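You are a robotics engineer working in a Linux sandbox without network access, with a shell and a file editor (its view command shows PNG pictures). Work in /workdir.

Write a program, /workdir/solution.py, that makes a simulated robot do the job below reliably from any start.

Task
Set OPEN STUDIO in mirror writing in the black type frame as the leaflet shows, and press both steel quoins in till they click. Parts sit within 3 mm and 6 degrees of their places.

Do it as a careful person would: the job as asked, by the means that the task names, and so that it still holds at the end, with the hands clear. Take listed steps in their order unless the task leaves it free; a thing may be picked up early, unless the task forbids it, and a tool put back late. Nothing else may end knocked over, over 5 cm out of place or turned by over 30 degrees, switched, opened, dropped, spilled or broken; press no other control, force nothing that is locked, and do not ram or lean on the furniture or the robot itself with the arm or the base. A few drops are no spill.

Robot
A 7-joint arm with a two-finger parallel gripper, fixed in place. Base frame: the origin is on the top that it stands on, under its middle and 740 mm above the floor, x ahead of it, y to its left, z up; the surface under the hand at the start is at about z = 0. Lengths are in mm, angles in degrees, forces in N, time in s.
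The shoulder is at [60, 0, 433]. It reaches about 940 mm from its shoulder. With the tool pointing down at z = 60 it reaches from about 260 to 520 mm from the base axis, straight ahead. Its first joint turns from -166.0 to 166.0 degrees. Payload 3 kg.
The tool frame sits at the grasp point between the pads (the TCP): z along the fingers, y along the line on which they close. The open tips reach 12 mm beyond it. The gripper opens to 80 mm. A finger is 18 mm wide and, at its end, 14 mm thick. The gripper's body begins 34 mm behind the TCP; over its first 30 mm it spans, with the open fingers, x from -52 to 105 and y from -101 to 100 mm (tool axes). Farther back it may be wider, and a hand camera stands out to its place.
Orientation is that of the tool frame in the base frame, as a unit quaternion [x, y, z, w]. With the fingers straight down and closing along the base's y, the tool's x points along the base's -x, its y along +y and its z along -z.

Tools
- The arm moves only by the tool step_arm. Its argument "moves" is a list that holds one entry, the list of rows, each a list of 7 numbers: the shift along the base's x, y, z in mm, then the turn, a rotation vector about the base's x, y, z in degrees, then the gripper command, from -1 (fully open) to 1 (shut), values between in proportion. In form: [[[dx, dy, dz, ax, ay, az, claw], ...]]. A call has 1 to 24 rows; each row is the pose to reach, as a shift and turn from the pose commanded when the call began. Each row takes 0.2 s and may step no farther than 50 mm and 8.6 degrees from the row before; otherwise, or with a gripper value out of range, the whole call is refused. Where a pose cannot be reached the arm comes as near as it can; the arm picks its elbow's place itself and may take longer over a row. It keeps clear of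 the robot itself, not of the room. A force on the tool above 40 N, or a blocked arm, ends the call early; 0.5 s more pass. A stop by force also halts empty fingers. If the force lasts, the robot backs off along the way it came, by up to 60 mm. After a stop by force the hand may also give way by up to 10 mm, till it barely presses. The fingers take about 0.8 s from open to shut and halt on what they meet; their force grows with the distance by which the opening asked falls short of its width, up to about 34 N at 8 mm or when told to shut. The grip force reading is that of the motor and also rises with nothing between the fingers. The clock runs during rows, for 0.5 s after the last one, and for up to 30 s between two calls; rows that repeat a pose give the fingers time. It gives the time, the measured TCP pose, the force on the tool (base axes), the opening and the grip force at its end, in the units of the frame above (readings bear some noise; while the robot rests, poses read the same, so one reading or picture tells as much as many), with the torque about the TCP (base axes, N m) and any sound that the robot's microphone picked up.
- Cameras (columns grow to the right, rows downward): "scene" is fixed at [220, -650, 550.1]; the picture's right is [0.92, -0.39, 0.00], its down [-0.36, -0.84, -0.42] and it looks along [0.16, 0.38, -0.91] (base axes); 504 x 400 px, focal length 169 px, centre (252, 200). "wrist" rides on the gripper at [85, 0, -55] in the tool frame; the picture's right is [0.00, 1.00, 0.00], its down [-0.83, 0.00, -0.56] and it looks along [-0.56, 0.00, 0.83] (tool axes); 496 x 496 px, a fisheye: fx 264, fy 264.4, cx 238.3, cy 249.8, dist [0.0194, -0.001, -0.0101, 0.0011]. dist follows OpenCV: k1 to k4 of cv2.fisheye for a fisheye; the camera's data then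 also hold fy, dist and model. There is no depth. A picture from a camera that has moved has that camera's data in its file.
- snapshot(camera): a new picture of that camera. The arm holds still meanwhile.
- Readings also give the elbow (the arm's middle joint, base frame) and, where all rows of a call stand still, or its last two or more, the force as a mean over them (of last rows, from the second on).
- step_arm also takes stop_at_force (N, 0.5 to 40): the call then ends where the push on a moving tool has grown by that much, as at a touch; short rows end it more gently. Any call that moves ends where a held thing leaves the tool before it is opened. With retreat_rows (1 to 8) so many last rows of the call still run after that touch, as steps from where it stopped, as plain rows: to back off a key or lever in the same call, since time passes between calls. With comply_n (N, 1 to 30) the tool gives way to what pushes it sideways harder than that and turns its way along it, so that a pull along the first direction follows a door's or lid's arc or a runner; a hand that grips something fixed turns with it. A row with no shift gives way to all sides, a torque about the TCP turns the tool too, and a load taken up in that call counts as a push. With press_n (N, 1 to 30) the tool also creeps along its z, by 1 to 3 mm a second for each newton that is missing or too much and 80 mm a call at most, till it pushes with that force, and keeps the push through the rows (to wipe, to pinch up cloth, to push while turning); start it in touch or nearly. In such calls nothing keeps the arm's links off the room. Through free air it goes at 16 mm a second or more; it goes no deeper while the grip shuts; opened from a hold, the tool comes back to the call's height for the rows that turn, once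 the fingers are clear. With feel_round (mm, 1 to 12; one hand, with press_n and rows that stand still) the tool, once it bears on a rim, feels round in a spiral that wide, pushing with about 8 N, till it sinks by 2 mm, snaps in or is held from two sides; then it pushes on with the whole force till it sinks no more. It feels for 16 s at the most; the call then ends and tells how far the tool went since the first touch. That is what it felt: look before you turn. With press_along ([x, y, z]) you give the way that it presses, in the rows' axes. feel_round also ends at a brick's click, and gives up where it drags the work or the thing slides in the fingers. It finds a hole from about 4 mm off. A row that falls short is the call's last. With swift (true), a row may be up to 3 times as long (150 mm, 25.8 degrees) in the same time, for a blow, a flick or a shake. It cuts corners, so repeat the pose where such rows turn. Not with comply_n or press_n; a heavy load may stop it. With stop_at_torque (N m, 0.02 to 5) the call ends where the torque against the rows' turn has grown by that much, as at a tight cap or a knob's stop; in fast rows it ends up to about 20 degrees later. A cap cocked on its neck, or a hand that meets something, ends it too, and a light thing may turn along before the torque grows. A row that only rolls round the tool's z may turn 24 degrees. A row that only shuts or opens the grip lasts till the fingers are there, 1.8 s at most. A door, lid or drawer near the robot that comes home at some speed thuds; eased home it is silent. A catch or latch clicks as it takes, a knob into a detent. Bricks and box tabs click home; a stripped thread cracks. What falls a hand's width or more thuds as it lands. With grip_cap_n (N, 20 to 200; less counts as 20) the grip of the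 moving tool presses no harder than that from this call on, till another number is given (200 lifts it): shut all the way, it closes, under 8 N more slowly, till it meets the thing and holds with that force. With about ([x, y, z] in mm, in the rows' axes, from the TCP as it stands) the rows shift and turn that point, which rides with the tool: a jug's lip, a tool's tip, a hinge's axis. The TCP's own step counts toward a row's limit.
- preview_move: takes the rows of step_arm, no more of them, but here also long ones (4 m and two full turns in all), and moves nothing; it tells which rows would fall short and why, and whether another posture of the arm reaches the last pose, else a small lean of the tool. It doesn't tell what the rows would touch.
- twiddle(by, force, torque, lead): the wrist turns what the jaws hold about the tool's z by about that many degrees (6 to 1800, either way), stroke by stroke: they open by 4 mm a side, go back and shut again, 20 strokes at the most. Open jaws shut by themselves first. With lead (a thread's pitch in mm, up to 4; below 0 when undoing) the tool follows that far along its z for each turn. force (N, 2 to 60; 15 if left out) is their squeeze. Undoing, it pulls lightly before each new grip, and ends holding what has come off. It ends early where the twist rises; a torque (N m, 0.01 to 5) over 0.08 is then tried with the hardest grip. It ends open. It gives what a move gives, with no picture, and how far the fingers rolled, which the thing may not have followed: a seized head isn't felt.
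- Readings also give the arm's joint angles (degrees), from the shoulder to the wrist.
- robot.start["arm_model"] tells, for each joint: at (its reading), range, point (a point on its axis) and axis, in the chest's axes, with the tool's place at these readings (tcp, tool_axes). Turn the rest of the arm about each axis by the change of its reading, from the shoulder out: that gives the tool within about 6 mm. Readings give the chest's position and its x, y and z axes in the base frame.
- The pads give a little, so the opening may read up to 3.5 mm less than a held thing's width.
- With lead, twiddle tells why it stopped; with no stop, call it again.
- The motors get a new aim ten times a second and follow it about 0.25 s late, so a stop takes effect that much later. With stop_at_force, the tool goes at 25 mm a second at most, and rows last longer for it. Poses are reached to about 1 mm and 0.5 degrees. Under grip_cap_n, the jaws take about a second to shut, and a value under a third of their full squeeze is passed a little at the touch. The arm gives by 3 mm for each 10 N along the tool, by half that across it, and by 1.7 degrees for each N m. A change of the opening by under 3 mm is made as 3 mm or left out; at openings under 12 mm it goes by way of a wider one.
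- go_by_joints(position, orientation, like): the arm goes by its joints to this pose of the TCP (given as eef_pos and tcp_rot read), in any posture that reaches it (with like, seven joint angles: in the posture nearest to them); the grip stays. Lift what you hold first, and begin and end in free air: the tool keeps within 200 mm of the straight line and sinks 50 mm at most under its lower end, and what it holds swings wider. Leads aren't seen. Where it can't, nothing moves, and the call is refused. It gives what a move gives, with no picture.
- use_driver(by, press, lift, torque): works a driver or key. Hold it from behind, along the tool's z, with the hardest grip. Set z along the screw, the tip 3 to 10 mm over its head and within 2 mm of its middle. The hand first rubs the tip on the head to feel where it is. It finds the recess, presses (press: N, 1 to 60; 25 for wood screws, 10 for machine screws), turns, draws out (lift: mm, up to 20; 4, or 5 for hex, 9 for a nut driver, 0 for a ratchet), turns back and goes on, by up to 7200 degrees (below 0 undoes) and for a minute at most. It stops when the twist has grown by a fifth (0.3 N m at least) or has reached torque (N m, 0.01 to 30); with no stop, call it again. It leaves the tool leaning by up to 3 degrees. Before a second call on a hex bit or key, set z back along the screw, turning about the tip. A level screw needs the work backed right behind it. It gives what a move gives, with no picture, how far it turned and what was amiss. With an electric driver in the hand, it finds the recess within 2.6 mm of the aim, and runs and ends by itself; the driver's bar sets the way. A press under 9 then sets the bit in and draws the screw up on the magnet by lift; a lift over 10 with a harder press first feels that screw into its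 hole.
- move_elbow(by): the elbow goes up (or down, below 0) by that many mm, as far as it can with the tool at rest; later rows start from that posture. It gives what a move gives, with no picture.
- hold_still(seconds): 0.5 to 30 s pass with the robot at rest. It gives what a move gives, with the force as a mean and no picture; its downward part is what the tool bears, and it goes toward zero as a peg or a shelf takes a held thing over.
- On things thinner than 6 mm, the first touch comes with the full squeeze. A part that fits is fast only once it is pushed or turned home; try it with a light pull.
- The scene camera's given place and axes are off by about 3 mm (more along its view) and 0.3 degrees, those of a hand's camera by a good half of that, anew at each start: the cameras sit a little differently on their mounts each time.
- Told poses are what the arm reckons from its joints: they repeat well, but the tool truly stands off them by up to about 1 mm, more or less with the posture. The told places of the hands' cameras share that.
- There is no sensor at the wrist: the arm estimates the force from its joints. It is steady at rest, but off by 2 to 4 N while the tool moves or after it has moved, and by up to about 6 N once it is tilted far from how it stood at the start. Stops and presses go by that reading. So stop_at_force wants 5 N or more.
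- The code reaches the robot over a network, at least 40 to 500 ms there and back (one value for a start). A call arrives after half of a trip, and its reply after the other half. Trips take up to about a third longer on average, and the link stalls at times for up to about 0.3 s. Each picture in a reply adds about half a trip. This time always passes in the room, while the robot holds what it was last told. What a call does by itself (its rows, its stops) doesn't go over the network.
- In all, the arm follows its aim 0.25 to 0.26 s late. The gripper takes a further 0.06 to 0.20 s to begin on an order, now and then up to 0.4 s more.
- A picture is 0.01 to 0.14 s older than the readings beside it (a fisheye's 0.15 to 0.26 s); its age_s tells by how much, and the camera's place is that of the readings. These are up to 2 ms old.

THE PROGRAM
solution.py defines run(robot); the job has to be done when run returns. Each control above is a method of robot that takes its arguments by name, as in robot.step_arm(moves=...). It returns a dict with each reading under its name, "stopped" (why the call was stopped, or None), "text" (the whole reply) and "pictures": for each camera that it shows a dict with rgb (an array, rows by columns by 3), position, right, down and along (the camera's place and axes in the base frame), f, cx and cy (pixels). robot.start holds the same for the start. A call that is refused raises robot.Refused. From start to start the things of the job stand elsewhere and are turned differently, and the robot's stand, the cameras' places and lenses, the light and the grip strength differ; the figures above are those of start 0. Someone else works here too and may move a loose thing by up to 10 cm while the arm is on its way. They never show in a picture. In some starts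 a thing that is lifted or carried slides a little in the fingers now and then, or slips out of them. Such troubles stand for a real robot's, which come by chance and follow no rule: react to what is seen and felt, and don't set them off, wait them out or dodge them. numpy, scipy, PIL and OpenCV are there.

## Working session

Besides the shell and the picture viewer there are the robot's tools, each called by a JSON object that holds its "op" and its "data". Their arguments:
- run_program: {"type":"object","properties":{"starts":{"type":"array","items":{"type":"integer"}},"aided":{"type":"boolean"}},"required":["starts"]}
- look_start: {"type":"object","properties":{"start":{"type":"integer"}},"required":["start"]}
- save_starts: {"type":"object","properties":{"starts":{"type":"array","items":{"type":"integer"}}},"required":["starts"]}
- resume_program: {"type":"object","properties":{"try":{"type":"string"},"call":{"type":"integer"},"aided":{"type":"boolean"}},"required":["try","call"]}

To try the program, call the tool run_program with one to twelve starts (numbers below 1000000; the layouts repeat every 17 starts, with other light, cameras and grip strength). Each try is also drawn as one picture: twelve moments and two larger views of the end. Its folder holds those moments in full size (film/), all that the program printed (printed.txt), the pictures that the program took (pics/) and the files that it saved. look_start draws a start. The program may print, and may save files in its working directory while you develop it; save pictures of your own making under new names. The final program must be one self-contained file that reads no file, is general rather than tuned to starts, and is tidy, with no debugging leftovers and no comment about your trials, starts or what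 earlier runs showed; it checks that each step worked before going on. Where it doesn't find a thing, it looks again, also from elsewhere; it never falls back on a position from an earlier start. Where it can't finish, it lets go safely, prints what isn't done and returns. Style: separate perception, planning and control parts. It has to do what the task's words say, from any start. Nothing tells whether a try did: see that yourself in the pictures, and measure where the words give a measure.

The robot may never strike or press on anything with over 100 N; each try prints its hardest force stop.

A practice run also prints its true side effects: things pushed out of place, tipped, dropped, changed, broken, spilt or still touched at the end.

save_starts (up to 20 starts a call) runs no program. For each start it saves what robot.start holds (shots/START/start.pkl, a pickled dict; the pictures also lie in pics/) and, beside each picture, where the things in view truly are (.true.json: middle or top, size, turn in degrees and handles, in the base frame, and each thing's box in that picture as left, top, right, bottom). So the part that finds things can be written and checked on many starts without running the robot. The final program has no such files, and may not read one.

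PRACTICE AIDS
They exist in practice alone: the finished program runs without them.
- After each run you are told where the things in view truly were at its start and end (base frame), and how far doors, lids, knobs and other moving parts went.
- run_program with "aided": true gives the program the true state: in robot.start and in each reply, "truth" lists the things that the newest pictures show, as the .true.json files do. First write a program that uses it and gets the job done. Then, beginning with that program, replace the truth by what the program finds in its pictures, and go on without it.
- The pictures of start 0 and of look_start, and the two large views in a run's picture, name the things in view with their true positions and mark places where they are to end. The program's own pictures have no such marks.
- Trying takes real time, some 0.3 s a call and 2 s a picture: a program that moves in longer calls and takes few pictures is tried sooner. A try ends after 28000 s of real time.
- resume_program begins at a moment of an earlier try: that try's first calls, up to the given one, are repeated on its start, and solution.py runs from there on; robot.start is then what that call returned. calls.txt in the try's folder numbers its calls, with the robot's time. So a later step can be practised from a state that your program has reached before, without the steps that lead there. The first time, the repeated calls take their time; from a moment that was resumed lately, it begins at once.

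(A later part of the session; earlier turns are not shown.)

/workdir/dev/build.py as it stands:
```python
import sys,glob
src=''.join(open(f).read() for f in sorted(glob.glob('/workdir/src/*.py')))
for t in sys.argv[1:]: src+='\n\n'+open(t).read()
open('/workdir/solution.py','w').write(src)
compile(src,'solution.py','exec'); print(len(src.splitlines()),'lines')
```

{"op": "run_program", "data": {"starts": [270,271,272,273,274,275,276,277,278,279,280,281]}}

```text
start 270: the program ran to its end; ended at 1221 s after 621 calls; force stops 2, the hardest at 40 N; side effects: none; picture: runs/033_start270/film.png
truly, at the start (base frame, mm): type frame middle [330.0, -83.0, 9.0], turned -88.0 degrees; leaf block middle [315.0, 120.0, 17.0], turned -90.0 degrees; letter o block middle [315.0, 200.0, 17.0], turned -91.0 degrees; letter p block middle [242.0, 234.0, 17.0], turned -79.0 degrees; letter e block middle [395.0, 120.0, 17.0], turned -86.0 degrees; letter n block middle [395.0, 200.0, 17.0], turned -95.0 degrees; leaf block middle [230.0, -240.0, 17.0], turned -90.0 degrees; letter s block middle [235.0, 120.0, 17.0], turned -86.0 degrees; letter t block middle [315.0, 280.0, 17.0], turned -94.0 degrees; letter u block middle [149.0, -314.0, 12.0], turned 75.0 degrees; letter d block middle [395.0, 280.0, 17.0], turned -89.0 degrees; letter i block middle [253.0, 184.0, 17.0], turned 131.0 degrees; letter o block middle [252.0, -422.0, 17.0], turned -158.0 degrees; narrow spacer bar middle [295.0, -305.0, 13.0], turned -90.0 degrees; wide spacer bar middle [345.0, -305.0, 13.0], turned -90.0 degrees; spring quoin middle [400.0, -250.0, 14.0], turned -90.0 degrees
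truly, at the end (base frame, mm): type frame middle [330.0, -83.0, 9.0], turned -88.0 degrees; leaf block middle [380.0, -150.0, 15.0], turned -88.0 degrees; letter o block middle [379.0, -123.0, 15.0], turned -88.0 degrees; letter p block middle [378.0, -94.0, 15.0], turned -88.0 degrees; letter e block middle [377.0, -71.0, 15.0], turned -88.0 degrees; letter n block middle [376.0, -43.0, 15.0], turned -88.0 degrees; leaf block middle [375.0, -15.0, 15.0], turned -88.0 degrees; letter s block middle [326.0, -150.0, 15.0], turned -88.0 degrees; letter t block middle [325.0, -124.0, 15.0], turned -88.0 degrees; letter u block middle [324.0, -98.0, 15.0], turned -88.0 degrees; letter d block middle [323.0, -68.0, 15.0], turned -88.0 degrees; letter i block middle [322.0, -46.0, 15.0], turned 92.0 degrees; letter o block middle [321.0, -23.0, 15.0], turned -88.0 degrees; narrow spacer bar middle [351.0, -83.0, 11.0], turned -88.0 degrees; wide spacer bar middle [295.0, -85.0, 11.0], turned -88.0 degrees; spring quoin middle [275.0, -125.0, 12.0], turned -88.0 degrees
Trying again, as the leaf part slipped out.
Trying again, as the fingers met something beside the U part.
Trying again, as the fingers met something beside the U part.
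Trying again, as the wide spacer part was not where it had been.
OPEN STUDIO is set and both quoins have clicked.

start 271: the program ran to its end; ended at 2453 s after 961 calls; force stops 0; side effects: none; picture: runs/033_start271/film.png
truly, at the start (base frame, mm): type frame middle [525.0, -119.0, 9.0], turned 108.0 degrees; leaf block middle [421.0, 25.0, 17.0], turned -45.0 degrees; letter o block middle [364.0, 81.0, 17.0], turned -46.0 degrees; letter p block middle [308.0, 25.0, 17.0], turned -49.0 degrees; letter e block middle [477.0, 82.0, 17.0], turned -41.0 degrees; letter n block middle [421.0, 138.0, 17.0], turned -50.0 degrees; leaf block middle [615.0, -290.0, 17.0], turned -45.0 degrees; letter s block middle [364.0, -32.0, 17.0], turned -41.0 degrees; letter t block middle [308.0, 138.0, 17.0], turned -49.0 degrees; letter u block middle [564.0, -444.0, 12.0], turned -150.0 degrees; letter d block middle [364.0, 195.0, 17.0], turned -44.0 degrees; letter i block middle [240.0, 59.0, 17.0], turned -165.0 degrees; letter o block middle [692.0, -326.0, 17.0], turned -129.0 degrees; narrow spacer bar middle [707.0, -290.0, 13.0], turned -45.0 degrees; wide spacer bar middle [743.0, -254.0, 13.0], turned -45.0 degrees; spring quoin middle [743.0, -176.0, 14.0], turned -45.0 degrees
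truly, at the end (base frame, mm): type frame middle [525.0, -119.0, 9.0], turned 108.0 degrees; leaf block middle [458.0, -68.0, 15.0], turned -72.0 degrees; letter o block middle [466.0, -94.0, 15.0], turned -72.0 degrees; letter p block middle [475.0, -121.0, 15.0], turned 108.0 degrees; letter e block middle [483.0, -144.0, 15.0], turned 108.0 degrees; letter n block middle [491.0, -170.0, 15.0], turned 108.0 degrees; leaf block middle [500.0, -197.0, 15.0], turned -72.0 degrees; letter s block middle [364.0, -32.0, 17.0], turned -41.0 degrees; letter t block middle [308.0, 138.0, 17.0], turned -49.0 degrees; letter d block middle [364.0, 194.0, 17.0], turned -44.0 degrees; letter i block middle [240.0, 59.0, 17.0], turned -165.0 degrees; letter o block middle [692.0, -326.0, 17.0], turned -129.0 degrees; narrow spacer bar middle [399.0, 96.0, 11.0], turned 23.0 degrees; wide spacer bar middle [743.0, -254.0, 13.0], turned -45.0 degrees; spring quoin middle [743.0, -176.0, 14.0], turned -45.0 degrees; spring quoin middle [806.0, -240.0, 14.0], turned -45.0 degrees
Trying again, as the narrow spacer part slipped out.
Trying again, as the grip on the narrow spacer part failed.
Trying again, as the grip on the narrow spacer part failed.
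Trying again, as the grip on the narrow spacer part failed.
Trying again, as the grip on the narrow spacer part failed.
Trying again, as the grip on the narrow spacer part failed.
Trying again, as the grip on the narrow spacer part failed.
Trying again, as the grip on the narrow spacer part failed.
Trying again, as the grip on the narrow spacer part failed.
Trying again, as the grip on the narrow spacer part failed.
Trying again, as the grip on the narrow spacer part failed.
Trying again, as the grip on the narrow spacer part failed.
Trying again, as the grip on the narrow spacer part failed.
Trying again, as the grip on the narrow spacer part failed.
Trying again, as the grip on the narrow spacer part failed.
Trying again, as the grip on the narrow spacer part failed.
Trying again, as the grip on the narrow spacer part failed.
Trying again, as the grip on the narrow spacer part failed.
Trying again, as the grip on the narrow spacer part failed.
Trying again, as the grip on the narrow spacer part failed.
Trying again, as the grip on the narrow spacer part failed.
Trying again, as the grip on the narrow spacer part failed.
Trying again, as the grip on the narrow spacer part failed.
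Trying again, as the grip on the narrow spacer part failed.
Trying again, as the grip on the narrow spacer part failed.
Trying again, as the grip on the narrow spacer part failed.
Trying again, as the grip on the narrow spacer part failed.
Trying again, as the grip on the narrow spacer part failed.
Stopped: the narrow spacer part could not be set.
Not done: narrow spacer, S, T, U, D, I, O, wide spacer, quoin, quoin

start 272: the program ran to its end; ended at 874 s after 569 calls; force stops 0; side effects: none; picture: runs/033_start272/film.png
truly, at the start (base frame, mm): type frame middle [311.0, -456.0, 9.0], turned -89.0 degrees; leaf block middle [321.0, -280.0, 17.0], turned -90.0 degrees; letter o block middle [321.0, -200.0, 17.0], turned -91.0 degrees; letter p block middle [241.0, -201.0, 17.0], turned -94.0 degrees; letter e block middle [401.0, -280.0, 17.0], turned -86.0 degrees; letter n block middle [401.0, -200.0, 17.0], turned -95.0 degrees; leaf block middle [230.0, -640.0, 17.0], turned -90.0 degrees; letter s block middle [241.0, -281.0, 17.0], turned -86.0 degrees; letter t block middle [321.0, -120.0, 17.0], turned -94.0 degrees; letter u block middle [105.0, -710.0, 12.0], turned 114.0 degrees; letter d block middle [401.0, -120.0, 17.0], turned -89.0 degrees; letter i block middle [165.0, -210.0, 12.0], turned 157.0 degrees; letter o block middle [230.0, -760.0, 17.0], turned -91.0 degrees; narrow spacer bar middle [295.0, -705.0, 13.0], turned -90.0 degrees; wide spacer bar middle [345.0, -705.0, 13.0], turned -90.0 degrees; spring quoin middle [400.0, -650.0, 14.0], turned -90.0 degrees
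truly, at the end (base frame, mm): type frame middle [312.0, -456.0, 9.0], turned -89.0 degrees; leaf block middle [360.0, -525.0, 15.0], turned -89.0 degrees; letter o block middle [360.0, -497.0, 15.0], turned -89.0 degrees; letter p block middle [360.0, -468.0, 15.0], turned -89.0 degrees; letter e block middle [359.0, -445.0, 15.0], turned -89.0 degrees; letter n block middle [359.0, -417.0, 15.0], turned -89.0 degrees; leaf block middle [358.0, -389.0, 15.0], turned -89.0 degrees; letter s block middle [306.0, -523.0, 15.0], turned -89.0 degrees; letter t block middle [306.0, -497.0, 15.0], turned -89.0 degrees; letter u block middle [306.0, -471.0, 15.0], turned -89.0 degrees; letter d block middle [305.0, -441.0, 15.0], turned -89.0 degrees; letter i block middle [305.0, -419.0, 15.0], turned -89.0 degrees; letter o block middle [305.0, -395.0, 15.0], turned -89.0 degrees; narrow spacer bar middle [332.0, -457.0, 11.0], turned -89.0 degrees; wide spacer bar middle [276.0, -457.0, 11.0], turned -89.0 degrees; spring quoin middle [256.0, -496.0, 12.0], turned -89.0 degrees
Trying again, as the E part was not where it had been.
Trying again, as the fingers met something beside the I part.
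OPEN STUDIO is set and both quoins have clicked.

start 273: the program ran to its end; ended at 1597 s after 1030 calls; force stops 0; side effects: none; picture: runs/033_start273/film.png
truly, at the start (base frame, mm): type frame middle [457.0, 306.0, 9.0], turned 61.0 degrees; leaf block middle [280.0, 315.0, 17.0], turned 0.0 degrees; letter o block middle [200.0, 315.0, 17.0], turned -1.0 degrees; letter p block middle [200.0, 235.0, 17.0], turned -4.0 degrees; letter e block middle [280.0, 395.0, 17.0], turned 4.0 degrees; letter n block middle [200.0, 395.0, 17.0], turned -5.0 degrees; leaf block middle [643.0, 233.0, 17.0], turned 1.0 degrees; letter s block middle [280.0, 235.0, 17.0], turned 4.0 degrees; letter t block middle [120.0, 315.0, 17.0], turned -4.0 degrees; letter u block middle [703.0, 234.0, 17.0], turned 2.0 degrees; letter d block middle [120.0, 395.0, 17.0], turned 1.0 degrees; letter i block middle [96.0, 254.0, 17.0], turned 55.0 degrees; letter o block middle [743.0, 142.0, 12.0], turned 101.0 degrees; narrow spacer bar middle [706.0, 299.0, 13.0], turned 1.0 degrees; wide spacer bar middle [705.0, 349.0, 13.0], turned 1.0 degrees; spring quoin middle [649.0, 403.0, 14.0], turned 1.0 degrees
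truly, at the end (base frame, mm): type frame middle [458.0, 306.0, 9.0], turned 62.0 degrees; leaf block middle [448.0, 389.0, 15.0], turned 62.0 degrees; letter o block middle [435.0, 365.0, 15.0], turned 62.0 degrees; letter p block middle [422.0, 340.0, 15.0], turned 62.0 degrees; letter e block middle [410.0, 319.0, 15.0], turned 62.0 degrees; letter n block middle [397.0, 295.0, 15.0], turned 62.0 degrees; leaf block middle [383.0, 269.0, 15.0], turned 62.0 degrees; letter s block middle [495.0, 361.0, 15.0], turned 62.0 degrees; letter t block middle [482.0, 339.0, 15.0], turned 62.0 degrees; letter u block middle [470.0, 315.0, 15.0], turned 62.0 degrees; letter d block middle [456.0, 289.0, 15.0], turned 62.0 degrees; letter i block middle [445.0, 269.0, 15.0], turned -118.0 degrees; letter o block middle [434.0, 249.0, 15.0], turned 62.0 degrees; narrow spacer bar middle [440.0, 316.0, 11.0], turned 62.0 degrees; wide spacer bar middle [489.0, 289.0, 11.0], turned 62.0 degrees; spring quoin middle [526.0, 313.0, 12.0], turned 61.0 degrees
Trying again, as the leaf part slipped out.
Trying again, as the leaf part slipped out.
Trying again, as the arm did not get through.
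Trying again, as the I part cannot be reached.
Trying again, as the quoin part met something in the frame.
OPEN STUDIO is set and both quoins have clicked.

start 274: the program ran to its end; ended at 1373 s after 704 calls; force stops 0; side effects: none; picture: runs/033_start274/film.png
truly, at the start (base frame, mm): type frame middle [449.0, 274.0, 9.0], turned 97.0 degrees; leaf block middle [289.0, 322.0, 17.0], turned -3.0 degrees; letter o block middle [209.0, 326.0, 17.0], turned -4.0 degrees; letter p block middle [206.0, 246.0, 17.0], turned -6.0 degrees; letter e block middle [292.0, 402.0, 17.0], turned 1.0 degrees; letter n block middle [212.0, 406.0, 17.0], turned -7.0 degrees; leaf block middle [640.0, 221.0, 17.0], turned 2.0 degrees; letter s block middle [286.0, 243.0, 17.0], turned 2.0 degrees; letter t block middle [129.0, 329.0, 17.0], turned -7.0 degrees; letter u block middle [813.0, 248.0, 17.0], turned 43.0 degrees; letter d block middle [133.0, 409.0, 17.0], turned -1.0 degrees; letter i block middle [148.0, 260.0, 17.0], turned 144.0 degrees; letter o block middle [725.0, 127.0, 12.0], turned 70.0 degrees; narrow spacer bar middle [703.0, 288.0, 13.0], turned 2.0 degrees; wide spacer bar middle [701.0, 338.0, 13.0], turned 2.0 degrees; spring quoin middle [644.0, 391.0, 14.0], turned 2.0 degrees
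truly, at the end (base frame, mm): type frame middle [449.0, 274.0, 9.0], turned 97.0 degrees; leaf block middle [393.0, 337.0, 15.0], turned 97.0 degrees; letter o block middle [396.0, 310.0, 15.0], turned -83.0 degrees; letter p block middle [400.0, 281.0, 15.0], turned 97.0 degrees; letter e block middle [403.0, 257.0, 15.0], turned 97.0 degrees; letter n block middle [406.0, 230.0, 15.0], turned 97.0 degrees; leaf block middle [410.0, 201.0, 15.0], turned 97.0 degrees; letter s block middle [447.0, 341.0, 15.0], turned 97.0 degrees; letter t block middle [450.0, 315.0, 15.0], turned 97.0 degrees; letter u block middle [453.0, 289.0, 15.0], turned 97.0 degrees; letter d block middle [457.0, 259.0, 15.0], turned 97.0 degrees; letter i block middle [460.0, 237.0, 15.0], turned 97.0 degrees; letter o block middle [462.0, 213.0, 15.0], turned 97.0 degrees; narrow spacer bar middle [428.0, 271.0, 11.0], turned 97.0 degrees; wide spacer bar middle [484.0, 278.0, 11.0], turned -83.0 degrees; spring quoin middle [500.0, 320.0, 12.0], turned -83.0 degrees
Trying again, as the leaf part cannot be reached.
Trying again, as the leaf part cannot be reached.
Trying again, as the leaf part cannot be reached.
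Trying again, as the leaf part cannot be reached.
Trying again, as the leaf part cannot be reached.
Trying again, as the leaf part cannot be reached.
Trying again, as the leaf part cannot be reached.
Trying again, as the leaf part cannot be reached.
Trying again, as the leaf part cannot be reached.
OPEN STUDIO is set and both quoins have clicked.

start 275: the program ran to its end; ended at 743 s after 507 calls; force stops 0; side effects: none; picture: runs/033_start275/film.png
truly, at the start (base frame, mm): type frame middle [355.0, -54.0, 9.0], turned -92.0 degrees; leaf block middle [328.0, 117.0, 17.0], turned -89.0 degrees; letter o block middle [326.0, 197.0, 17.0], turned -90.0 degrees; letter p block middle [246.0, 195.0, 17.0], turned -92.0 degrees; letter e block middle [408.0, 119.0, 17.0], turned -85.0 degrees; letter n block middle [406.0, 199.0, 17.0], turned -93.0 degrees; leaf block middle [217.0, -242.0, 17.0], turned -87.0 degrees; letter s block middle [248.0, 115.0, 17.0], turned -85.0 degrees; letter t block middle [324.0, 277.0, 17.0], turned -93.0 degrees; letter u block middle [221.0, -302.0, 17.0], turned -86.0 degrees; letter d block middle [404.0, 279.0, 17.0], turned -87.0 degrees; letter i block middle [212.0, 293.0, 17.0], turned -178.0 degrees; letter o block middle [243.0, -357.0, 17.0], turned -16.0 degrees; narrow spacer bar middle [286.0, -304.0, 13.0], turned -87.0 degrees; wide spacer bar middle [336.0, -301.0, 13.0], turned -87.0 degrees; spring quoin middle [388.0, -243.0, 14.0], turned -87.0 degrees
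truly, at the end (base frame, mm): type frame middle [356.0, -54.0, 9.0], turned -92.0 degrees; leaf block middle [401.0, -124.0, 15.0], turned -92.0 degrees; letter o block middle [402.0, -97.0, 15.0], turned -92.0 degrees; letter p block middle [403.0, -68.0, 15.0], turned -92.0 degrees; letter e block middle [404.0, -44.0, 15.0], turned -92.0 degrees; letter n block middle [405.0, -17.0, 15.0], turned -92.0 degrees; leaf block middle [405.0, 12.0, 15.0], turned -92.0 degrees; letter s block middle [347.0, -120.0, 15.0], turned -92.0 degrees; letter t block middle [348.0, -94.0, 15.0], turned -92.0 degrees; letter u block middle [349.0, -67.0, 15.0], turned -92.0 degrees; letter d block middle [350.0, -38.0, 15.0], turned -92.0 degrees; letter i block middle [351.0, -15.0, 15.0], turned 88.0 degrees; letter o block middle [351.0, 8.0, 15.0], turned 88.0 degrees; narrow spacer bar middle [376.0, -55.0, 11.0], turned -92.0 degrees; wide spacer bar middle [320.0, -52.0, 11.0], turned -92.0 degrees; spring quoin middle [298.0, -91.0, 12.0], turned -92.0 degrees
OPEN STUDIO is set and both quoins have clicked.

start 276: the program ran to its end; ended at 853 s after 549 calls; force stops 0; side effects: none; picture: runs/033_start276/film.png
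truly, at the start (base frame, mm): type frame middle [338.0, -458.0, 9.0], turned 166.0 degrees; leaf block middle [315.0, -280.0, 17.0], turned -90.0 degrees; letter o block middle [315.0, -200.0, 17.0], turned -91.0 degrees; letter p block middle [235.0, -200.0, 17.0], turned -94.0 degrees; letter e block middle [395.0, -280.0, 17.0], turned -86.0 degrees; letter n block middle [395.0, -200.0, 17.0], turned -95.0 degrees; leaf block middle [230.0, -640.0, 17.0], turned -90.0 degrees; letter s block middle [235.0, -280.0, 17.0], turned -86.0 degrees; letter t block middle [315.0, -120.0, 17.0], turned -94.0 degrees; letter u block middle [221.0, -741.0, 17.0], turned 82.0 degrees; letter d block middle [395.0, -120.0, 17.0], turned -89.0 degrees; letter i block middle [224.0, -151.0, 17.0], turned 178.0 degrees; letter o block middle [69.0, -723.0, 12.0], turned 174.0 degrees; narrow spacer bar middle [295.0, -705.0, 13.0], turned -90.0 degrees; wide spacer bar middle [345.0, -705.0, 13.0], turned -90.0 degrees; spring quoin middle [400.0, -650.0, 14.0], turned -90.0 degrees
truly, at the end (base frame, mm): type frame middle [338.0, -459.0, 9.0], turned 165.0 degrees; leaf block middle [259.0, -488.0, 15.0], turned 165.0 degrees; letter o block middle [285.0, -495.0, 15.0], turned 165.0 degrees; letter p block middle [313.0, -502.0, 15.0], turned 165.0 degrees; letter e block middle [336.0, -508.0, 15.0], turned 165.0 degrees; letter n block middle [363.0, -515.0, 15.0], turned 165.0 degrees; leaf block middle [390.0, -522.0, 15.0], turned -15.0 degrees; letter s block middle [275.0, -436.0, 15.0], turned 165.0 degrees; letter t block middle [300.0, -443.0, 15.0], turned 165.0 degrees; letter u block middle [326.0, -449.0, 15.0], turned 165.0 degrees; letter d block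 middle [354.0, -457.0, 15.0], turned 165.0 degrees; letter i block middle [376.0, -463.0, 15.0], turned 165.0 degrees; letter o block middle [399.0, -469.0, 15.0], turned 165.0 degrees; narrow spacer bar middle [332.0, -479.0, 11.0], turned -15.0 degrees; wide spacer bar middle [347.0, -425.0, 11.0], turned -15.0 degrees; spring quoin middle [314.0, -394.0, 12.0], turned -15.0 degrees
Trying again, as the leaf part was not where it had been.
OPEN STUDIO is set and both quoins have clicked.

start 277: the program ran to its end; ended at 768 s after 514 calls; force stops 0; side effects: none; picture: runs/033_start277/film.png
truly, at the start (base frame, mm): type frame middle [366.0, -448.0, 9.0], turned -87.0 degrees; leaf block middle [315.0, -280.0, 17.0], turned -90.0 degrees; letter o block middle [315.0, -200.0, 17.0], turned -91.0 degrees; letter p block middle [235.0, -200.0, 17.0], turned -94.0 degrees; letter e block middle [395.0, -280.0, 17.0], turned -86.0 degrees; letter n block middle [395.0, -200.0, 17.0], turned -95.0 degrees; leaf block middle [232.0, -647.0, 17.0], turned -89.0 degrees; letter s block middle [235.0, -280.0, 17.0], turned -86.0 degrees; letter t block middle [315.0, -120.0, 17.0], turned -94.0 degrees; letter u block middle [234.0, -707.0, 17.0], turned -88.0 degrees; letter d block middle [395.0, -120.0, 17.0], turned -89.0 degrees; letter i block middle [215.0, -154.0, 17.0], turned 53.0 degrees; letter o block middle [145.0, -747.0, 12.0], turned -86.0 degrees; narrow spacer bar middle [299.0, -710.0, 13.0], turned -89.0 degrees; wide spacer bar middle [349.0, -709.0, 13.0], turned -89.0 degrees; spring quoin middle [402.0, -652.0, 14.0], turned -89.0 degrees
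truly, at the end (base frame, mm): type frame middle [368.0, -448.0, 9.0], turned -87.0 degrees; leaf block middle [419.0, -514.0, 15.0], turned -87.0 degrees; letter o block middle [418.0, -487.0, 15.0], turned -87.0 degrees; letter p block middle [416.0, -458.0, 15.0], turned -87.0 degrees; letter e block middle [415.0, -434.0, 15.0], turned -87.0 degrees; letter n block middle [413.0, -407.0, 15.0], turned -87.0 degrees; leaf block middle [412.0, -378.0, 15.0], turned -87.0 degrees; letter s block middle [365.0, -515.0, 15.0], turned -87.0 degrees; letter t block middle [364.0, -489.0, 15.0], turned -87.0 degrees; letter u block middle [362.0, -462.0, 15.0], turned -87.0 degrees; letter d block middle [361.0, -433.0, 15.0], turned -87.0 degrees; letter i block middle [359.0, -410.0, 15.0], turned 93.0 degrees; letter o block middle [358.0, -387.0, 15.0], turned -87.0 degrees; narrow spacer bar middle [388.0, -447.0, 11.0], turned -87.0 degrees; wide spacer bar middle [332.0, -450.0, 11.0], turned -87.0 degrees; spring quoin middle [313.0, -490.0, 12.0], turned -87.0 degrees
OPEN STUDIO is set and both quoins have clicked.

start 278: the program ran to its end; ended at 834 s after 566 calls; force stops 0; side effects: none; picture: runs/033_start278/film.png
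truly, at the start (base frame, mm): type frame middle [473.0, 308.0, 9.0], turned -79.0 degrees; leaf block middle [289.0, 330.0, 17.0], turned 3.0 degrees; letter o block middle [209.0, 325.0, 17.0], turned 2.0 degrees; letter p block middle [178.0, 265.0, 17.0], turned -15.0 degrees; letter e block middle [285.0, 409.0, 17.0], turned 7.0 degrees; letter n block middle [205.0, 405.0, 17.0], turned -2.0 degrees; leaf block middle [640.0, 230.0, 17.0], turned 0.0 degrees; letter s block middle [293.0, 250.0, 17.0], turned 7.0 degrees; letter t block middle [129.0, 321.0, 17.0], turned -1.0 degrees; letter u block middle [700.0, 230.0, 17.0], turned 1.0 degrees; letter d block middle [125.0, 401.0, 17.0], turned 4.0 degrees; letter i block middle [108.0, 233.0, 17.0], turned -81.0 degrees; letter o block middle [728.0, 120.0, 12.0], turned 72.0 degrees; narrow spacer bar middle [705.0, 295.0, 13.0], turned 0.0 degrees; wide spacer bar middle [705.0, 345.0, 13.0], turned 0.0 degrees; spring quoin middle [650.0, 400.0, 14.0], turned 0.0 degrees
truly, at the end (base frame, mm): type frame middle [473.0, 309.0, 9.0], turned -80.0 degrees; leaf block middle [533.0, 250.0, 15.0], turned -80.0 degrees; letter o block middle [528.0, 277.0, 15.0], turned -80.0 degrees; letter p block middle [523.0, 305.0, 15.0], turned -80.0 degrees; letter e block middle [518.0, 328.0, 15.0], turned -80.0 degrees; letter n block middle [513.0, 355.0, 15.0], turned -80.0 degrees; leaf block middle [508.0, 383.0, 15.0], turned 100.0 degrees; letter s block middle [479.0, 243.0, 15.0], turned -80.0 degrees; letter t block middle [475.0, 268.0, 15.0], turned -80.0 degrees; letter u block middle [470.0, 294.0, 15.0], turned -80.0 degrees; letter d block middle [464.0, 323.0, 15.0], turned -80.0 degrees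; letter i block middle [460.0, 345.0, 15.0], turned 100.0 degrees; letter o block middle [456.0, 368.0, 15.0], turned 100.0 degrees; narrow spacer bar middle [494.0, 313.0, 11.0], turned 100.0 degrees; wide spacer bar middle [439.0, 303.0, 11.0], turned 100.0 degrees; spring quoin middle [425.0, 260.0, 12.0], turned -79.0 degrees
Trying again, as the leaf part was not where it had been.
OPEN STUDIO is set and both quoins have clicked.

start 279: the program ran to its end; ended at 896 s after 555 calls; force stops 0; side effects: none; picture: runs/033_start279/film.png
truly, at the start (base frame, mm): type frame middle [462.0, 342.0, 9.0], turned 0.0 degrees; leaf block middle [280.0, 315.0, 17.0], turned 0.0 degrees; letter o block middle [200.0, 315.0, 17.0], turned -1.0 degrees; letter p block middle [228.0, 251.0, 17.0], turned 40.0 degrees; letter e block middle [280.0, 395.0, 17.0], turned 4.0 degrees; letter n block middle [200.0, 395.0, 17.0], turned -5.0 degrees; leaf block middle [640.0, 230.0, 17.0], turned 0.0 degrees; letter s block middle [280.0, 235.0, 17.0], turned 4.0 degrees; letter t block middle [120.0, 315.0, 17.0], turned -4.0 degrees; letter u block middle [700.0, 230.0, 17.0], turned 1.0 degrees; letter d block middle [120.0, 395.0, 17.0], turned 1.0 degrees; letter i block middle [120.0, 235.0, 17.0], turned -5.0 degrees; letter o block middle [747.0, 134.0, 12.0], turned 112.0 degrees; narrow spacer bar middle [705.0, 295.0, 13.0], turned 0.0 degrees; wide spacer bar middle [705.0, 345.0, 13.0], turned 0.0 degrees; spring quoin middle [650.0, 400.0, 14.0], turned 0.0 degrees
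truly, at the end (base frame, mm): type frame middle [462.0, 344.0, 9.0], turned 1.0 degrees; leaf block middle [530.0, 392.0, 15.0], turned 1.0 degrees; letter o block middle [503.0, 392.0, 15.0], turned 1.0 degrees; letter p block middle [474.0, 391.0, 15.0], turned 1.0 degrees; letter e block middle [450.0, 391.0, 15.0], turned 1.0 degrees; letter n block middle [423.0, 391.0, 15.0], turned 1.0 degrees; leaf block middle [394.0, 391.0, 15.0], turned 1.0 degrees; letter s block middle [528.0, 338.0, 15.0], turned 1.0 degrees; letter t block middle [503.0, 338.0, 15.0], turned 1.0 degrees; letter u block middle [476.0, 337.0, 15.0], turned 1.0 degrees; letter d block middle [446.0, 337.0, 15.0], turned 1.0 degrees; letter i block middle [424.0, 337.0, 15.0], turned 1.0 degrees; letter o block middle [400.0, 337.0, 15.0], turned -179.0 degrees; narrow spacer bar middle [461.0, 364.0, 11.0], turned 1.0 degrees; wide spacer bar middle [462.0, 308.0, 11.0], turned 1.0 degrees; spring quoin middle [502.0, 287.0, 12.0], turned 1.0 degrees
Trying again, as the N part was not where it had been.
OPEN STUDIO is set and both quoins have clicked.

start 280: the program ran to its end; ended at 855 s after 587 calls; force stops 0; side effects: none; picture: runs/033_start280/film.png
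truly, at the start (base frame, mm): type frame middle [333.0, -152.0, 9.0], turned -87.0 degrees; leaf block middle [316.0, 12.0, 17.0], turned -94.0 degrees; letter o block middle [322.0, 92.0, 17.0], turned -95.0 degrees; letter p block middle [231.0, 120.0, 17.0], turned 75.0 degrees; letter e block middle [396.0, 6.0, 17.0], turned -90.0 degrees; letter n block middle [402.0, 86.0, 17.0], turned -99.0 degrees; leaf block middle [230.0, -340.0, 17.0], turned -90.0 degrees; letter s block middle [237.0, 17.0, 17.0], turned -90.0 degrees; letter t block middle [328.0, 171.0, 17.0], turned -98.0 degrees; letter u block middle [104.0, -406.0, 12.0], turned -141.0 degrees; letter d block middle [407.0, 166.0, 17.0], turned -93.0 degrees; letter i block middle [271.0, 178.0, 17.0], turned -87.0 degrees; letter o block middle [254.0, -523.0, 17.0], turned -51.0 degrees; narrow spacer bar middle [295.0, -405.0, 13.0], turned -90.0 degrees; wide spacer bar middle [345.0, -405.0, 13.0], turned -90.0 degrees; spring quoin middle [400.0, -350.0, 14.0], turned -90.0 degrees
truly, at the end (base frame, mm): type frame middle [335.0, -151.0, 9.0], turned -87.0 degrees; leaf block middle [386.0, -217.0, 15.0], turned -87.0 degrees; letter o block middle [385.0, -190.0, 15.0], turned -87.0 degrees; letter p block middle [384.0, -161.0, 15.0], turned -87.0 degrees; letter e block middle [383.0, -138.0, 15.0], turned -87.0 degrees; letter n block middle [381.0, -110.0, 15.0], turned -87.0 degrees; leaf block middle [380.0, -82.0, 15.0], turned -87.0 degrees; letter s block middle [332.0, -217.0, 15.0], turned -87.0 degrees; letter t block middle [331.0, -191.0, 15.0], turned -87.0 degrees; letter u block middle [330.0, -165.0, 15.0], turned -87.0 degrees; letter d block middle [328.0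, -135.0, 15.0], turned -87.0 degrees; letter i block middle [327.0, -113.0, 15.0], turned -87.0 degrees; letter o block middle [326.0, -90.0, 15.0], turned -87.0 degrees; narrow spacer bar middle [356.0, -151.0, 11.0], turned -87.0 degrees; wide spacer bar middle [300.0, -153.0, 11.0], turned -87.0 degrees; spring quoin middle [281.0, -193.0, 12.0], turned -88.0 degrees
Trying again, as the quoin part met something in the frame.
OPEN STUDIO is set and both quoins have clicked.

start 281: the program ran to its end; ended at 758 s after 511 calls; force stops 0; side effects: none; picture: runs/033_start281/film.png
truly, at the start (base frame, mm): type frame middle [451.0, -36.0, 9.0], turned 49.0 degrees; leaf block middle [350.0, 96.0, 17.0], turned -45.0 degrees; letter o block middle [293.0, 152.0, 17.0], turned -46.0 degrees; letter p block middle [244.0, 83.0, 17.0], turned 176.0 degrees; letter e block middle [407.0, 152.0, 17.0], turned -41.0 degrees; letter n block middle [350.0, 209.0, 17.0], turned -50.0 degrees; leaf block middle [545.0, -219.0, 17.0], turned -45.0 degrees; letter s block middle [293.0, 39.0, 17.0], turned -41.0 degrees; letter t block middle [237.0, 209.0, 17.0], turned -49.0 degrees; letter u block middle [526.0, -339.0, 12.0], turned 21.0 degrees; letter d block middle [293.0, 265.0, 17.0], turned -44.0 degrees; letter i block middle [211.0, 140.0, 17.0], turned 26.0 degrees; letter o block middle [660.0, -307.0, 17.0], turned -97.0 degrees; narrow spacer bar middle [636.0, -219.0, 13.0], turned -45.0 degrees; wide spacer bar middle [672.0, -184.0, 13.0], turned -45.0 degrees; spring quoin middle [672.0, -106.0, 14.0], turned -45.0 degrees
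truly, at the end (base frame, mm): type frame middle [450.0, -37.0, 9.0], turned 49.0 degrees; leaf block middle [459.0, 47.0, 15.0], turned -131.0 degrees; letter o block middle [441.0, 26.0, 15.0], turned -131.0 degrees; letter p block middle [422.0, 4.0, 15.0], turned 49.0 degrees; letter e block middle [407.0, -13.0, 15.0], turned 49.0 degrees; letter n block middle [389.0, -34.0, 15.0], turned 49.0 degrees; leaf block middle [370.0, -56.0, 15.0], turned 49.0 degrees; letter s block middle [498.0, 9.0, 15.0], turned 49.0 degrees; letter t block middle [482.0, -10.0, 15.0], turned 49.0 degrees; letter u block middle [464.0, -30.0, 15.0], turned 49.0 degrees; letter d block middle [445.0, -52.0, 15.0], turned 49.0 degrees; letter i block middle [430.0, -69.0, 15.0], turned -131.0 degrees; letter o block middle [415.0, -87.0, 15.0], turned -131.0 degrees; narrow spacer bar middle [434.0, -23.0, 11.0], turned 49.0 degrees; wide spacer bar middle [476.0, -60.0, 11.0], turned 49.0 degrees; spring quoin middle [519.0, -44.0, 12.0], turned 49.0 degrees
OPEN STUDIO is set and both quoins have clicked.
```

View /workdir/runs/033_start271/film.png

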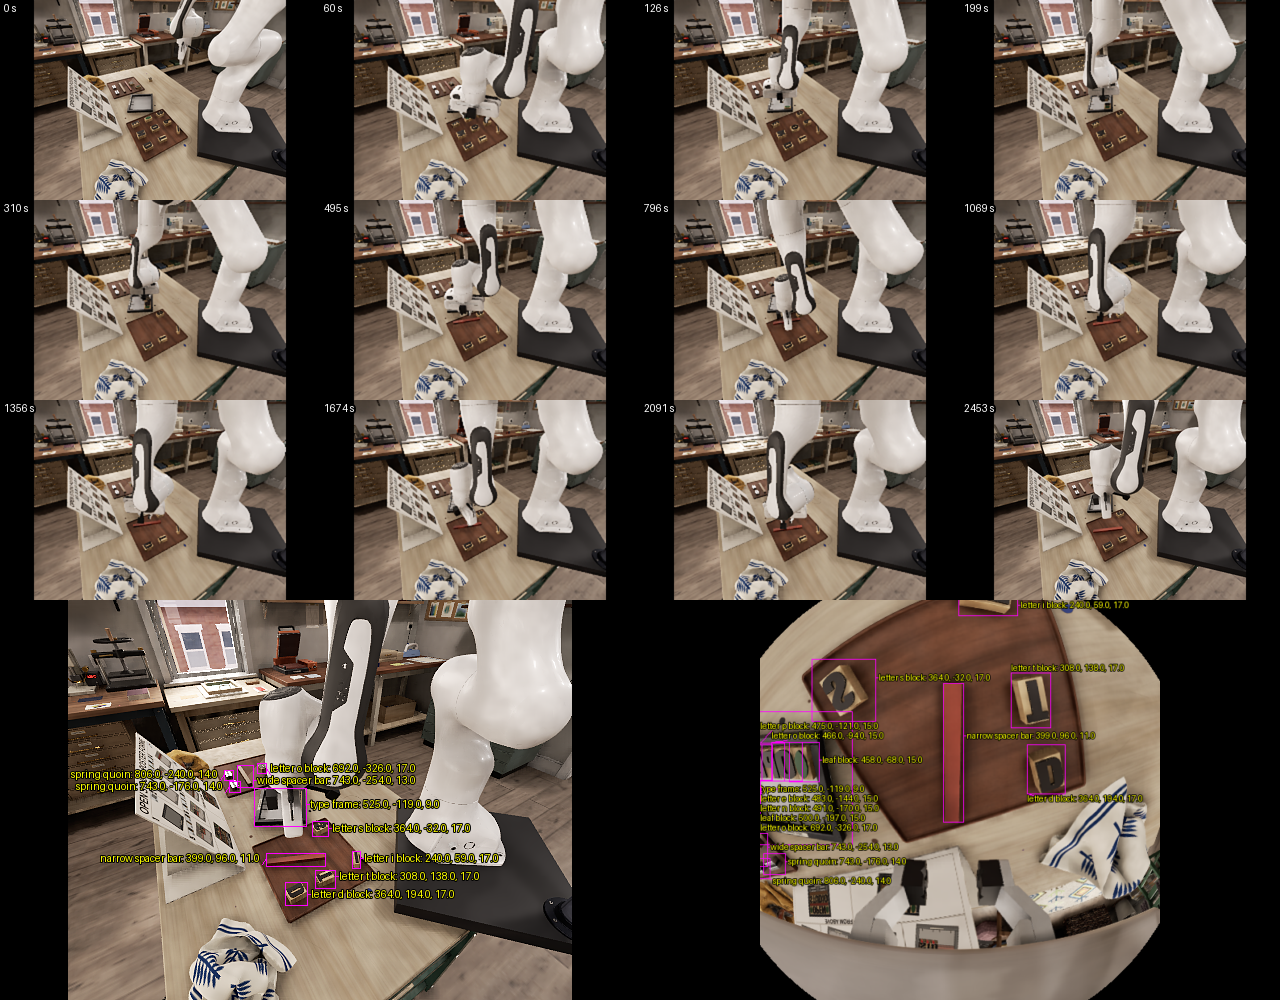

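```bash
cd /workdir; ls runs/033_start271/pics | wc -l; ls runs/033_start271/pics | grep png | sed -n '38,60p' | tr '\n' ' '; sed -n 160,235p src/a_geometry.py
```

```text
310
217_wrist.png 226_wrist.png 237_wrist.png 248_wrist.png 254_wrist.png 265_wrist.png 270_wrist.png 281_wrist.png 287_wrist.png 290_wrist.png 293_wrist.png 307_wrist.png 313_wrist.png 316_wrist.png 321_wrist.png 334_wrist.png 339_wrist.png 343_wrist.png 348_wrist.png 361_wrist.png 366_wrist.png 371_wrist.png 376_wrist.png                  "12.9,19 12.9,-8.6 12.3,-12.7 10,-16.3 5.9,-18.4 0,-19 -5.9,-18.4 -10,-16.3 "
                 "-12.3,-12.7 -12.9,-8.6"]),
    "D": (30.5, ["13.7,19 13.7,-19 -3,-19 -7.7,-18.2 -11.4,-16.1 -13.5,-12.2 -13.7,-6.7 "
                 "-13.7,6.7 -13.5,12.2 -11.4,16.1 -7.7,18.2 -3,19",
                 "2.5,12.2 -0.8,12.1 -2.2,11.3 -2.5,9.1 -2.5,-9.1 -2.2,-11.3 -0.8,-12.1 "
                 "2.5,-12.2"]),
    "I": (14.0, ["-3.9,19 3.9,19 3.9,-19 -3.9,-19"]),
}
NARROW, WIDE, QUOIN = "narrow spacer", "wide spacer", "quoin"
SPACERS = (NARROW, WIDE)
SIZE = {kind: np.array([width, BLOCK_DEPTH, TYPE_HEIGHT]) for kind, (width, _) in TYPE.items()}
SIZE.update({NARROW: np.array([157.8, 11.6, 16]), WIDE: np.array([157.8, 15.7, 16]),
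             QUOIN: np.array([45.6, 23.7, 18])})
REVERSIBLE = {"leaf", "O", "I", NARROW, WIDE, QUOIN}   # the same after half a turn
NEARLY_REVERSIBLE = {"N": 0.1, "S": 0.05}               # and how little a picture tells then

# The leaflet's two lines, each from right to left, and the spacer that follows each.
LINES = [(["leaf", "O", "P", "E", "N", "leaf"], NARROW), (["S", "T", "U", "D", "I", "O"], WIDE)]
STOCK = Counter([kind for letters, spacer in LINES for kind in (*letters, spacer)] + [QUOIN] * 2)

FRAME_OUTER, FRAME_INNER = np.array([93.0, 81.7]), np.array([80.0, 68.75])   # half sizes
RAIL_WIDTH, RAIL_TOP, BED = 13.0, 17.0, 3.0
LABEL = (-30.3, 30.3, -80.1, -71.7)
QUOIN_X, QUOIN_CORE = 38.8, 3.1
RIBS = Boxes.spanning(*[(x - 0.8, x + 0.8, -68.75, -50.5, 0, 9.5)
                        for x in (-63.2, -14.4, 14.4, 63.2)])
TRAY_HALF, TRAY_FLOOR, TRAY_RIM = np.array([125.0, 123.0]), 5.3, 12.0

# The leaflet stands on its lower edge, which is its x axis, and leans back along y.
LEAFLET_SLOPE, LEAFLET_HALF, LEAFLET_LENGTH = 60.0, 211.0, 308.0
LEAFLET_PRINTS = [[(-135.5, 93.2), (-57.5, 79.2), (-71.9, 16.6), (-151.1, 30.8)],
                  [(59.4, 85.5), (137.7, 85.5), (137.7, 17.0), (59.6, 17.0)]]

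SHOULDER = np.array([60.0, 0.0, 433.0])
FINGER_TIP, FINGER_HALF, FINGER_THICKNESS, FULL_OPENING = 12.0, 9.0, 14.0, 80.0
CAMERA_OFFSET = np.array([85.0, 0.0, -55.0])
PALM = Boxes.spanning((-20, 20, -102, 102, -135, -34), (-44, 44, -44, 44, -250, -85),
                      (-52, 0, -20, 20, -105, -39))
CAMERA_BODY = Boxes.spanning((66, 108, -17, 17, -100, -46), (20, 70, -10, 10, -120, -72))
STAND = Boxes.spanning((-195, 148, -131, 214, 70, 100), (-90, 135, -95, 95, 100, 500),
                       (-200, -120, 130, 210, 100, 1200), (-125, 125, -125, 125, 0, 70))


def finger_boxes(opening):
    """Both fingers in the tool's axes."""
    spans = []
    for side in (-1, 1):
        for half, inner, outer, back, front in ((FINGER_HALF, 0, FINGER_THICKNESS, -6, FINGER_TIP),
                                                (10, 5, 20, -14, -6), (10.5, 8, 27, -34, -14)):
            spans.append((-half, half, side * (opening / 2 + inner), side * (opening / 2 + outer),
                          back, front))
    return Boxes.spanning(*spans)


def solid(kind):
    """The box around a part, in its own axes."""
    x, y, z = SIZE[kind]
    return Boxes.spanning((-x / 2, x / 2, -y / 2, y / 2, 0, z))


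def walls(outer, inner, floor, top):
    """The floor and the four walls of a flat case."""
    (a, b), (c, d) = outer, inner
    return Boxes.spanning((-a, a, -b, b, 0, floor), (-a, -c, -b, b, 0, top), (c, a, -b, b, 0, top),
                          (-a, a, -b, -d, 0, top), (-a, a, d, b, 0, top))


FRAME_WALLS = walls(FRAME_OUTER, FRAME_INNER, BED, RAIL_TOP)
FRAME_BODY = FRAME_WALLS + RIBS
TRAY_BODY = walls(TRAY_HALF, TRAY_HALF - 4, TRAY_FLOOR, TRAY_RIM)
LEAFLET_FACE = turned((LEAFLET_SLOPE, 0, 0))
TABLE = Boxes.spanning((-2000, 2000, -2000, 2000, -100, 0))
LEAFLET_SHEET = Boxes.spanning((-LEAFLET_HALF, LEAFLET_HALF, 0, LEAFLET_LENGTH, -20, 0))
# The leaflet, and the strips beside it where odds and ends may lie.
BACKGROUND = LEAFLET_SHEET.at(LEAFLET_FACE) + Boxes.spanning(
    (-700, -LEAFLET_HALF - 60, 40, 300, 0, 80), (LEAFLET_HALF + 60, 700, 40, 300, 0, 80))
```

```bash
cd /workdir; cp solution.py final_033.py; python3 dev/build.py dev/hooks.py
```

```text
2281 lines
```

{"op": "run_program", "data": {"starts": [274,273], "aided": true}}

```text
start 274: the program ran to its end; ended at 900 s after 361 calls; force stops 0; side effects: none; picture: runs/034_start274/film.png
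truly, at the start (base frame, mm): type frame middle [449.0, 274.0, 9.0], turned 97.0 degrees; leaf block middle [289.0, 322.0, 17.0], turned -3.0 degrees; letter o block middle [209.0, 326.0, 17.0], turned -4.0 degrees; letter p block middle [206.0, 246.0, 17.0], turned -6.0 degrees; letter e block middle [292.0, 402.0, 17.0], turned 1.0 degrees; letter n block middle [212.0, 406.0, 17.0], turned -7.0 degrees; leaf block middle [640.0, 221.0, 17.0], turned 2.0 degrees; letter s block middle [286.0, 243.0, 17.0], turned 2.0 degrees; letter t block middle [129.0, 329.0, 17.0], turned -7.0 degrees; letter u block middle [813.0, 248.0, 17.0], turned 43.0 degrees; letter d block middle [133.0, 409.0, 17.0], turned -1.0 degrees; letter i block middle [148.0, 260.0, 17.0], turned 144.0 degrees; letter o block middle [725.0, 127.0, 12.0], turned 70.0 degrees; narrow spacer bar middle [703.0, 288.0, 13.0], turned 2.0 degrees; wide spacer bar middle [701.0, 338.0, 13.0], turned 2.0 degrees; spring quoin middle [644.0, 391.0, 14.0], turned 2.0 degrees
truly, at the end (base frame, mm): type frame middle [449.0, 274.0, 9.0], turned 97.0 degrees; leaf block middle [289.0, 322.0, 17.0], turned -3.0 degrees; letter o block middle [209.0, 326.0, 17.0], turned -4.0 degrees; letter p block middle [206.0, 246.0, 17.0], turned -6.0 degrees; letter e block middle [292.0, 402.0, 17.0], turned 1.0 degrees; letter n block middle [212.0, 406.0, 17.0], turned -7.0 degrees; leaf block middle [640.0, 221.0, 17.0], turned 2.0 degrees; letter s block middle [286.0, 243.0, 17.0], turned 2.0 degrees; letter t block middle [129.0, 329.0, 17.0], turned -7.0 degrees; letter u block middle [813.0, 248.0, 17.0], turned 43.0 degrees; letter d block middle [133.0, 409.0, 17.0], turned -1.0 degrees; letter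 i block middle [148.0, 260.0, 17.0], turned 144.0 degrees; letter o block middle [725.0, 127.0, 12.0], turned 70.0 degrees; narrow spacer bar middle [703.0, 288.0, 13.0], turned 2.0 degrees; wide spacer bar middle [701.0, 338.0, 13.0], turned 2.0 degrees; spring quoin middle [644.0, 391.0, 14.0], turned 2.0 degrees
Trying again, as the leaf part cannot be reached.
Trying again, as the leaf part cannot be reached.
Trying again, as the leaf part cannot be reached.
Trying again, as the leaf part cannot be reached.
Trying again, as the leaf part cannot be reached.
Trying again, as the leaf part cannot be reached.
Trying again, as the leaf part cannot be reached.
Trying again, as the leaf part cannot be reached.
Trying again, as the leaf part cannot be reached.
Trying again, as the leaf part cannot be reached.
Trying again, as the leaf part cannot be reached.
Trying again, as the leaf part cannot be reached.
Trying again, as the leaf part cannot be reached.
Trying again, as the leaf part cannot be reached.
Trying again, as the leaf part cannot be reached.
Trying again, as the leaf part cannot be reached.
Stopped: the leaf part could not be set.
Not done: leaf, O, P, E, N, leaf, narrow spacer, S, T, U, D, I, O, wide spacer, quoin, quoin

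start 273: the program ran to its end; ended at 1115 s after 703 calls; force stops 0; side effects: none; picture: runs/034_start273/film.png
truly, at the start (base frame, mm): type frame middle [457.0, 306.0, 9.0], turned 61.0 degrees; leaf block middle [280.0, 315.0, 17.0], turned 0.0 degrees; letter o block middle [200.0, 315.0, 17.0], turned -1.0 degrees; letter p block middle [200.0, 235.0, 17.0], turned -4.0 degrees; letter e block middle [280.0, 395.0, 17.0], turned 4.0 degrees; letter n block middle [200.0, 395.0, 17.0], turned -5.0 degrees; leaf block middle [643.0, 233.0, 17.0], turned 1.0 degrees; letter s block middle [280.0, 235.0, 17.0], turned 4.0 degrees; letter t block middle [120.0, 315.0, 17.0], turned -4.0 degrees; letter u block middle [703.0, 234.0, 17.0], turned 2.0 degrees; letter d block middle [120.0, 395.0, 17.0], turned 1.0 degrees; letter i block middle [96.0, 254.0, 17.0], turned 55.0 degrees; letter o block middle [743.0, 142.0, 12.0], turned 101.0 degrees; narrow spacer bar middle [706.0, 299.0, 13.0], turned 1.0 degrees; wide spacer bar middle [705.0, 349.0, 13.0], turned 1.0 degrees; spring quoin middle [649.0, 403.0, 14.0], turned 1.0 degrees
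truly, at the end (base frame, mm): type frame middle [456.0, 307.0, 9.0], turned 61.0 degrees; leaf block middle [448.0, 390.0, 15.0], turned -119.0 degrees; letter o block middle [434.0, 366.0, 15.0], turned 61.0 degrees; letter p block middle [420.0, 340.0, 15.0], turned 61.0 degrees; letter e block middle [409.0, 320.0, 15.0], turned 61.0 degrees; letter n block middle [396.0, 296.0, 15.0], turned 61.0 degrees; leaf block middle [382.0, 270.0, 15.0], turned 61.0 degrees; letter s block middle [494.0, 361.0, 15.0], turned 61.0 degrees; letter t block middle [481.0, 339.0, 15.0], turned 61.0 degrees; letter u block middle [469.0, 316.0, 15.0], turned 61.0 degrees; letter d block middle [454.0, 289.0, 15.0], turned 61.0 degrees; letter i block middle [443.0, 270.0, 15.0], turned -119.0 degrees; letter o block middle [432.0, 250.0, 15.0], turned 61.0 degrees; narrow spacer bar middle [438.0, 317.0, 11.0], turned 61.0 degrees; wide spacer bar middle [488.0, 290.0, 11.0], turned 61.0 degrees; spring quoin middle [525.0, 313.0, 12.0], turned 61.0 degrees
Trying again, as the quoin part met something in the frame.
OPEN STUDIO is set and both quoins have clicked.
```

```bash
cd /workdir; grep -E "leaflet|mount|   frame" runs/034_start274/dev.txt | cut -c1-150; sed -n '/== place 0/,$p' runs/034_start274/dev.txt | cut -c1-170 | head -24; tail -1 runs/034_start274/dev.txt | cut -c1-100; sed -n 1,25p dev/lib.py | cut -c1-200
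```

```text
   leaflet (462.2,469.4,-0.0|-0.3) 1.00
   frame (448.0,272.5,0.0|96.8) 0.93
   mount [-1.04 -0.86  0.78 -0.16 -0.07 -0.  ] (449.9,273.6,0.0|96.7) 0.72 4
== place 0 leaf (68.8,47.8,3.0|0.0)
43  102s go 290.0,382.4,160.3 f -0.9,0.1,0.3 w 80.0   [54, 17, 4, 147, -4, 16, -28]
44  snap 11 visit/search_at
   review E(0.2,-0.2,0.0|0.3) S(-2.2,-2.3,0.0|-0.9)
   discover missing []
   FORGET leaf (289.6,322.3,5.3|-2.6)
TROUBLE the leaf part cannot be reached
45  105s find 289.5,382.5,160.4 f -0.9,0.0,0.2 w 80.0   
47  108s go 280.8,310.1,84.8 f -0.2,1.3,1.0 w 80.0   [56, 27, 0, 154, 6, -1, -5]
48  snap 12 visit/look_round
50  114s go 295.5,330.3,84.5 f -0.5,-0.2,0.4 w 80.0   [31, 30, 13, 145, -55, 8, -108]
51  116s go 298.1,335.2,84.5 f -0.5,-0.1,0.4 w 80.0   [23, 32, 20, 143, -61, 12, -134]
52  117s move_elbow 298.0,335.2,84.6 f -0.5,0.5,1.3 w 80.0   [33, 30, 12, 145, -49, 7, -143]
53  snap 13 visit/look_round
55  122s go 301.9,314.5,84.9 f -0.7,1.7,1.1 w 80.0   [49, 28, 1, 151, -14, 1, -81]
56  snap 14 visit/look_round
58  127s go 282.2,327.5,85.3 f 0.1,-0.2,1.1 w 80.0   [74, 29, -8, 148, 49, 5, 17]
59  130s go 277.3,330.8,84.9 f 0.5,0.5,1.6 w 80.0   [84, 30, -15, 146, 59, 9, 47]
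60  131s move_elbow 277.0,330.8,84.8 f 0.5,1.0,1.3 w 80.0   [72, 29, -6, 148, 43, 4, 59]
61  snap 15 visit/look_round
63  153s go F60.0,92.9,160.0 f 0.1,1.9,-0.1 w 80.0   [70, 17, -18, 148, 18, 17, 34]
64  154s move_elbow F60.0,93.2,159.8 f 0.2,2.0,-0.2 w 80.0   [70, 17, -18, 148, 18, 17, 34]
65  snap 16 visit/search_at
   review 
END N(159.1,219.6,5.3|-104.1) wi(34.6,-257.6,5.3|-94.6) na(-15.3,-253.7,5.3|-94.6) O(-178.0,-255.7,-
import glob,pickle,time,sys,json
exec(''.join(open(f).read() for f in sorted(glob.glob(__import__('os').environ.get('SRC','/workdir/src')+'/*.py'))))
np.set_printoptions(suppress=True,linewidth=200,precision=2)
from PIL import Image
def KIND(n):
    return {'leaf block':'leaf','narrow spacer bar':NARROW,'wide spacer bar':WIDE,'spring quoin':QUOIN}.get(n) or (n[7].upper() if n.endswith(' block') else None)
def mkview(l,mount): return View(l['pic'],mount,(PALM+finger_boxes(l['w']+5*bool(l.get('held')))).grown(1.5).at(l['pose']),l.get('gain',np.ones(3)))
def tparts(truth): return [Part(KIND(t['name']),make_pose((*t['centre'][:2],{0:0,5:5.3,3:3}.get(int(t['foot_top_z'][0]),t['foot_top_z'][0])),t['yaw'])) for t in truth if KIND(t['name'])]
def sheet(ims,cols,name):
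    h=max(i.shape[0] for i in ims);w=max(i.shape[1] for i in ims)
    S=np.zeros((h*((len(ims)+cols-1)//cols),w*cols,3),np.uint8)
    for k,i in enumerate(ims):
        i=np.clip(i,0,255); i=i if i.ndim==3 else np.dstack([i]*3)
        S[k//cols*h:k//cols*h+i.shape[0],k%cols*w:k%cols*w+i.shape[1]]=i
    Image.fromarray(S).save('/workdir/v/'+name+'.png')
f3=lambda M:'(%.1f,%.1f,%.1f|%.1f)'%(*M[:3,3],yaw_of(M))
def overlay(v,shape,pose,hid=Boxes(),size=300,span=None,zoom=None):
    e=shape(apply(inverse(pose),v.eye)).at(pose); e=e.where(v.shows(e.points,hid)); px=v.project(e.points)
    n,off,c=find_edges(v,e,1.5)
    mid=(px.min(0)+px.max(0))/2; z=zoom or size/(np.ptp(px,axis=0).max()+30)
    M=np.array([[z,0,size/2-mid[0]*z],[0,z,size/2-mid[1]*z]])
    im=cv2.warpAffine(v.picture['rgb'],M,(size,size),flags=cv2.INTER_CUBIC).astype(float)
    im=np.clip(im*230/np.percentile(im,99),0,255).astype(np.uint8).copy()
    for p,o,k in zip(px,off,c):
        cv2.circle(im,tuple(np.round((M@[*p,1])*8).astype(int)),8,(0,255,0) if abs(o)<.8 and k>10 else (255,0,0),-1,cv2.LINE_AA,3)
```

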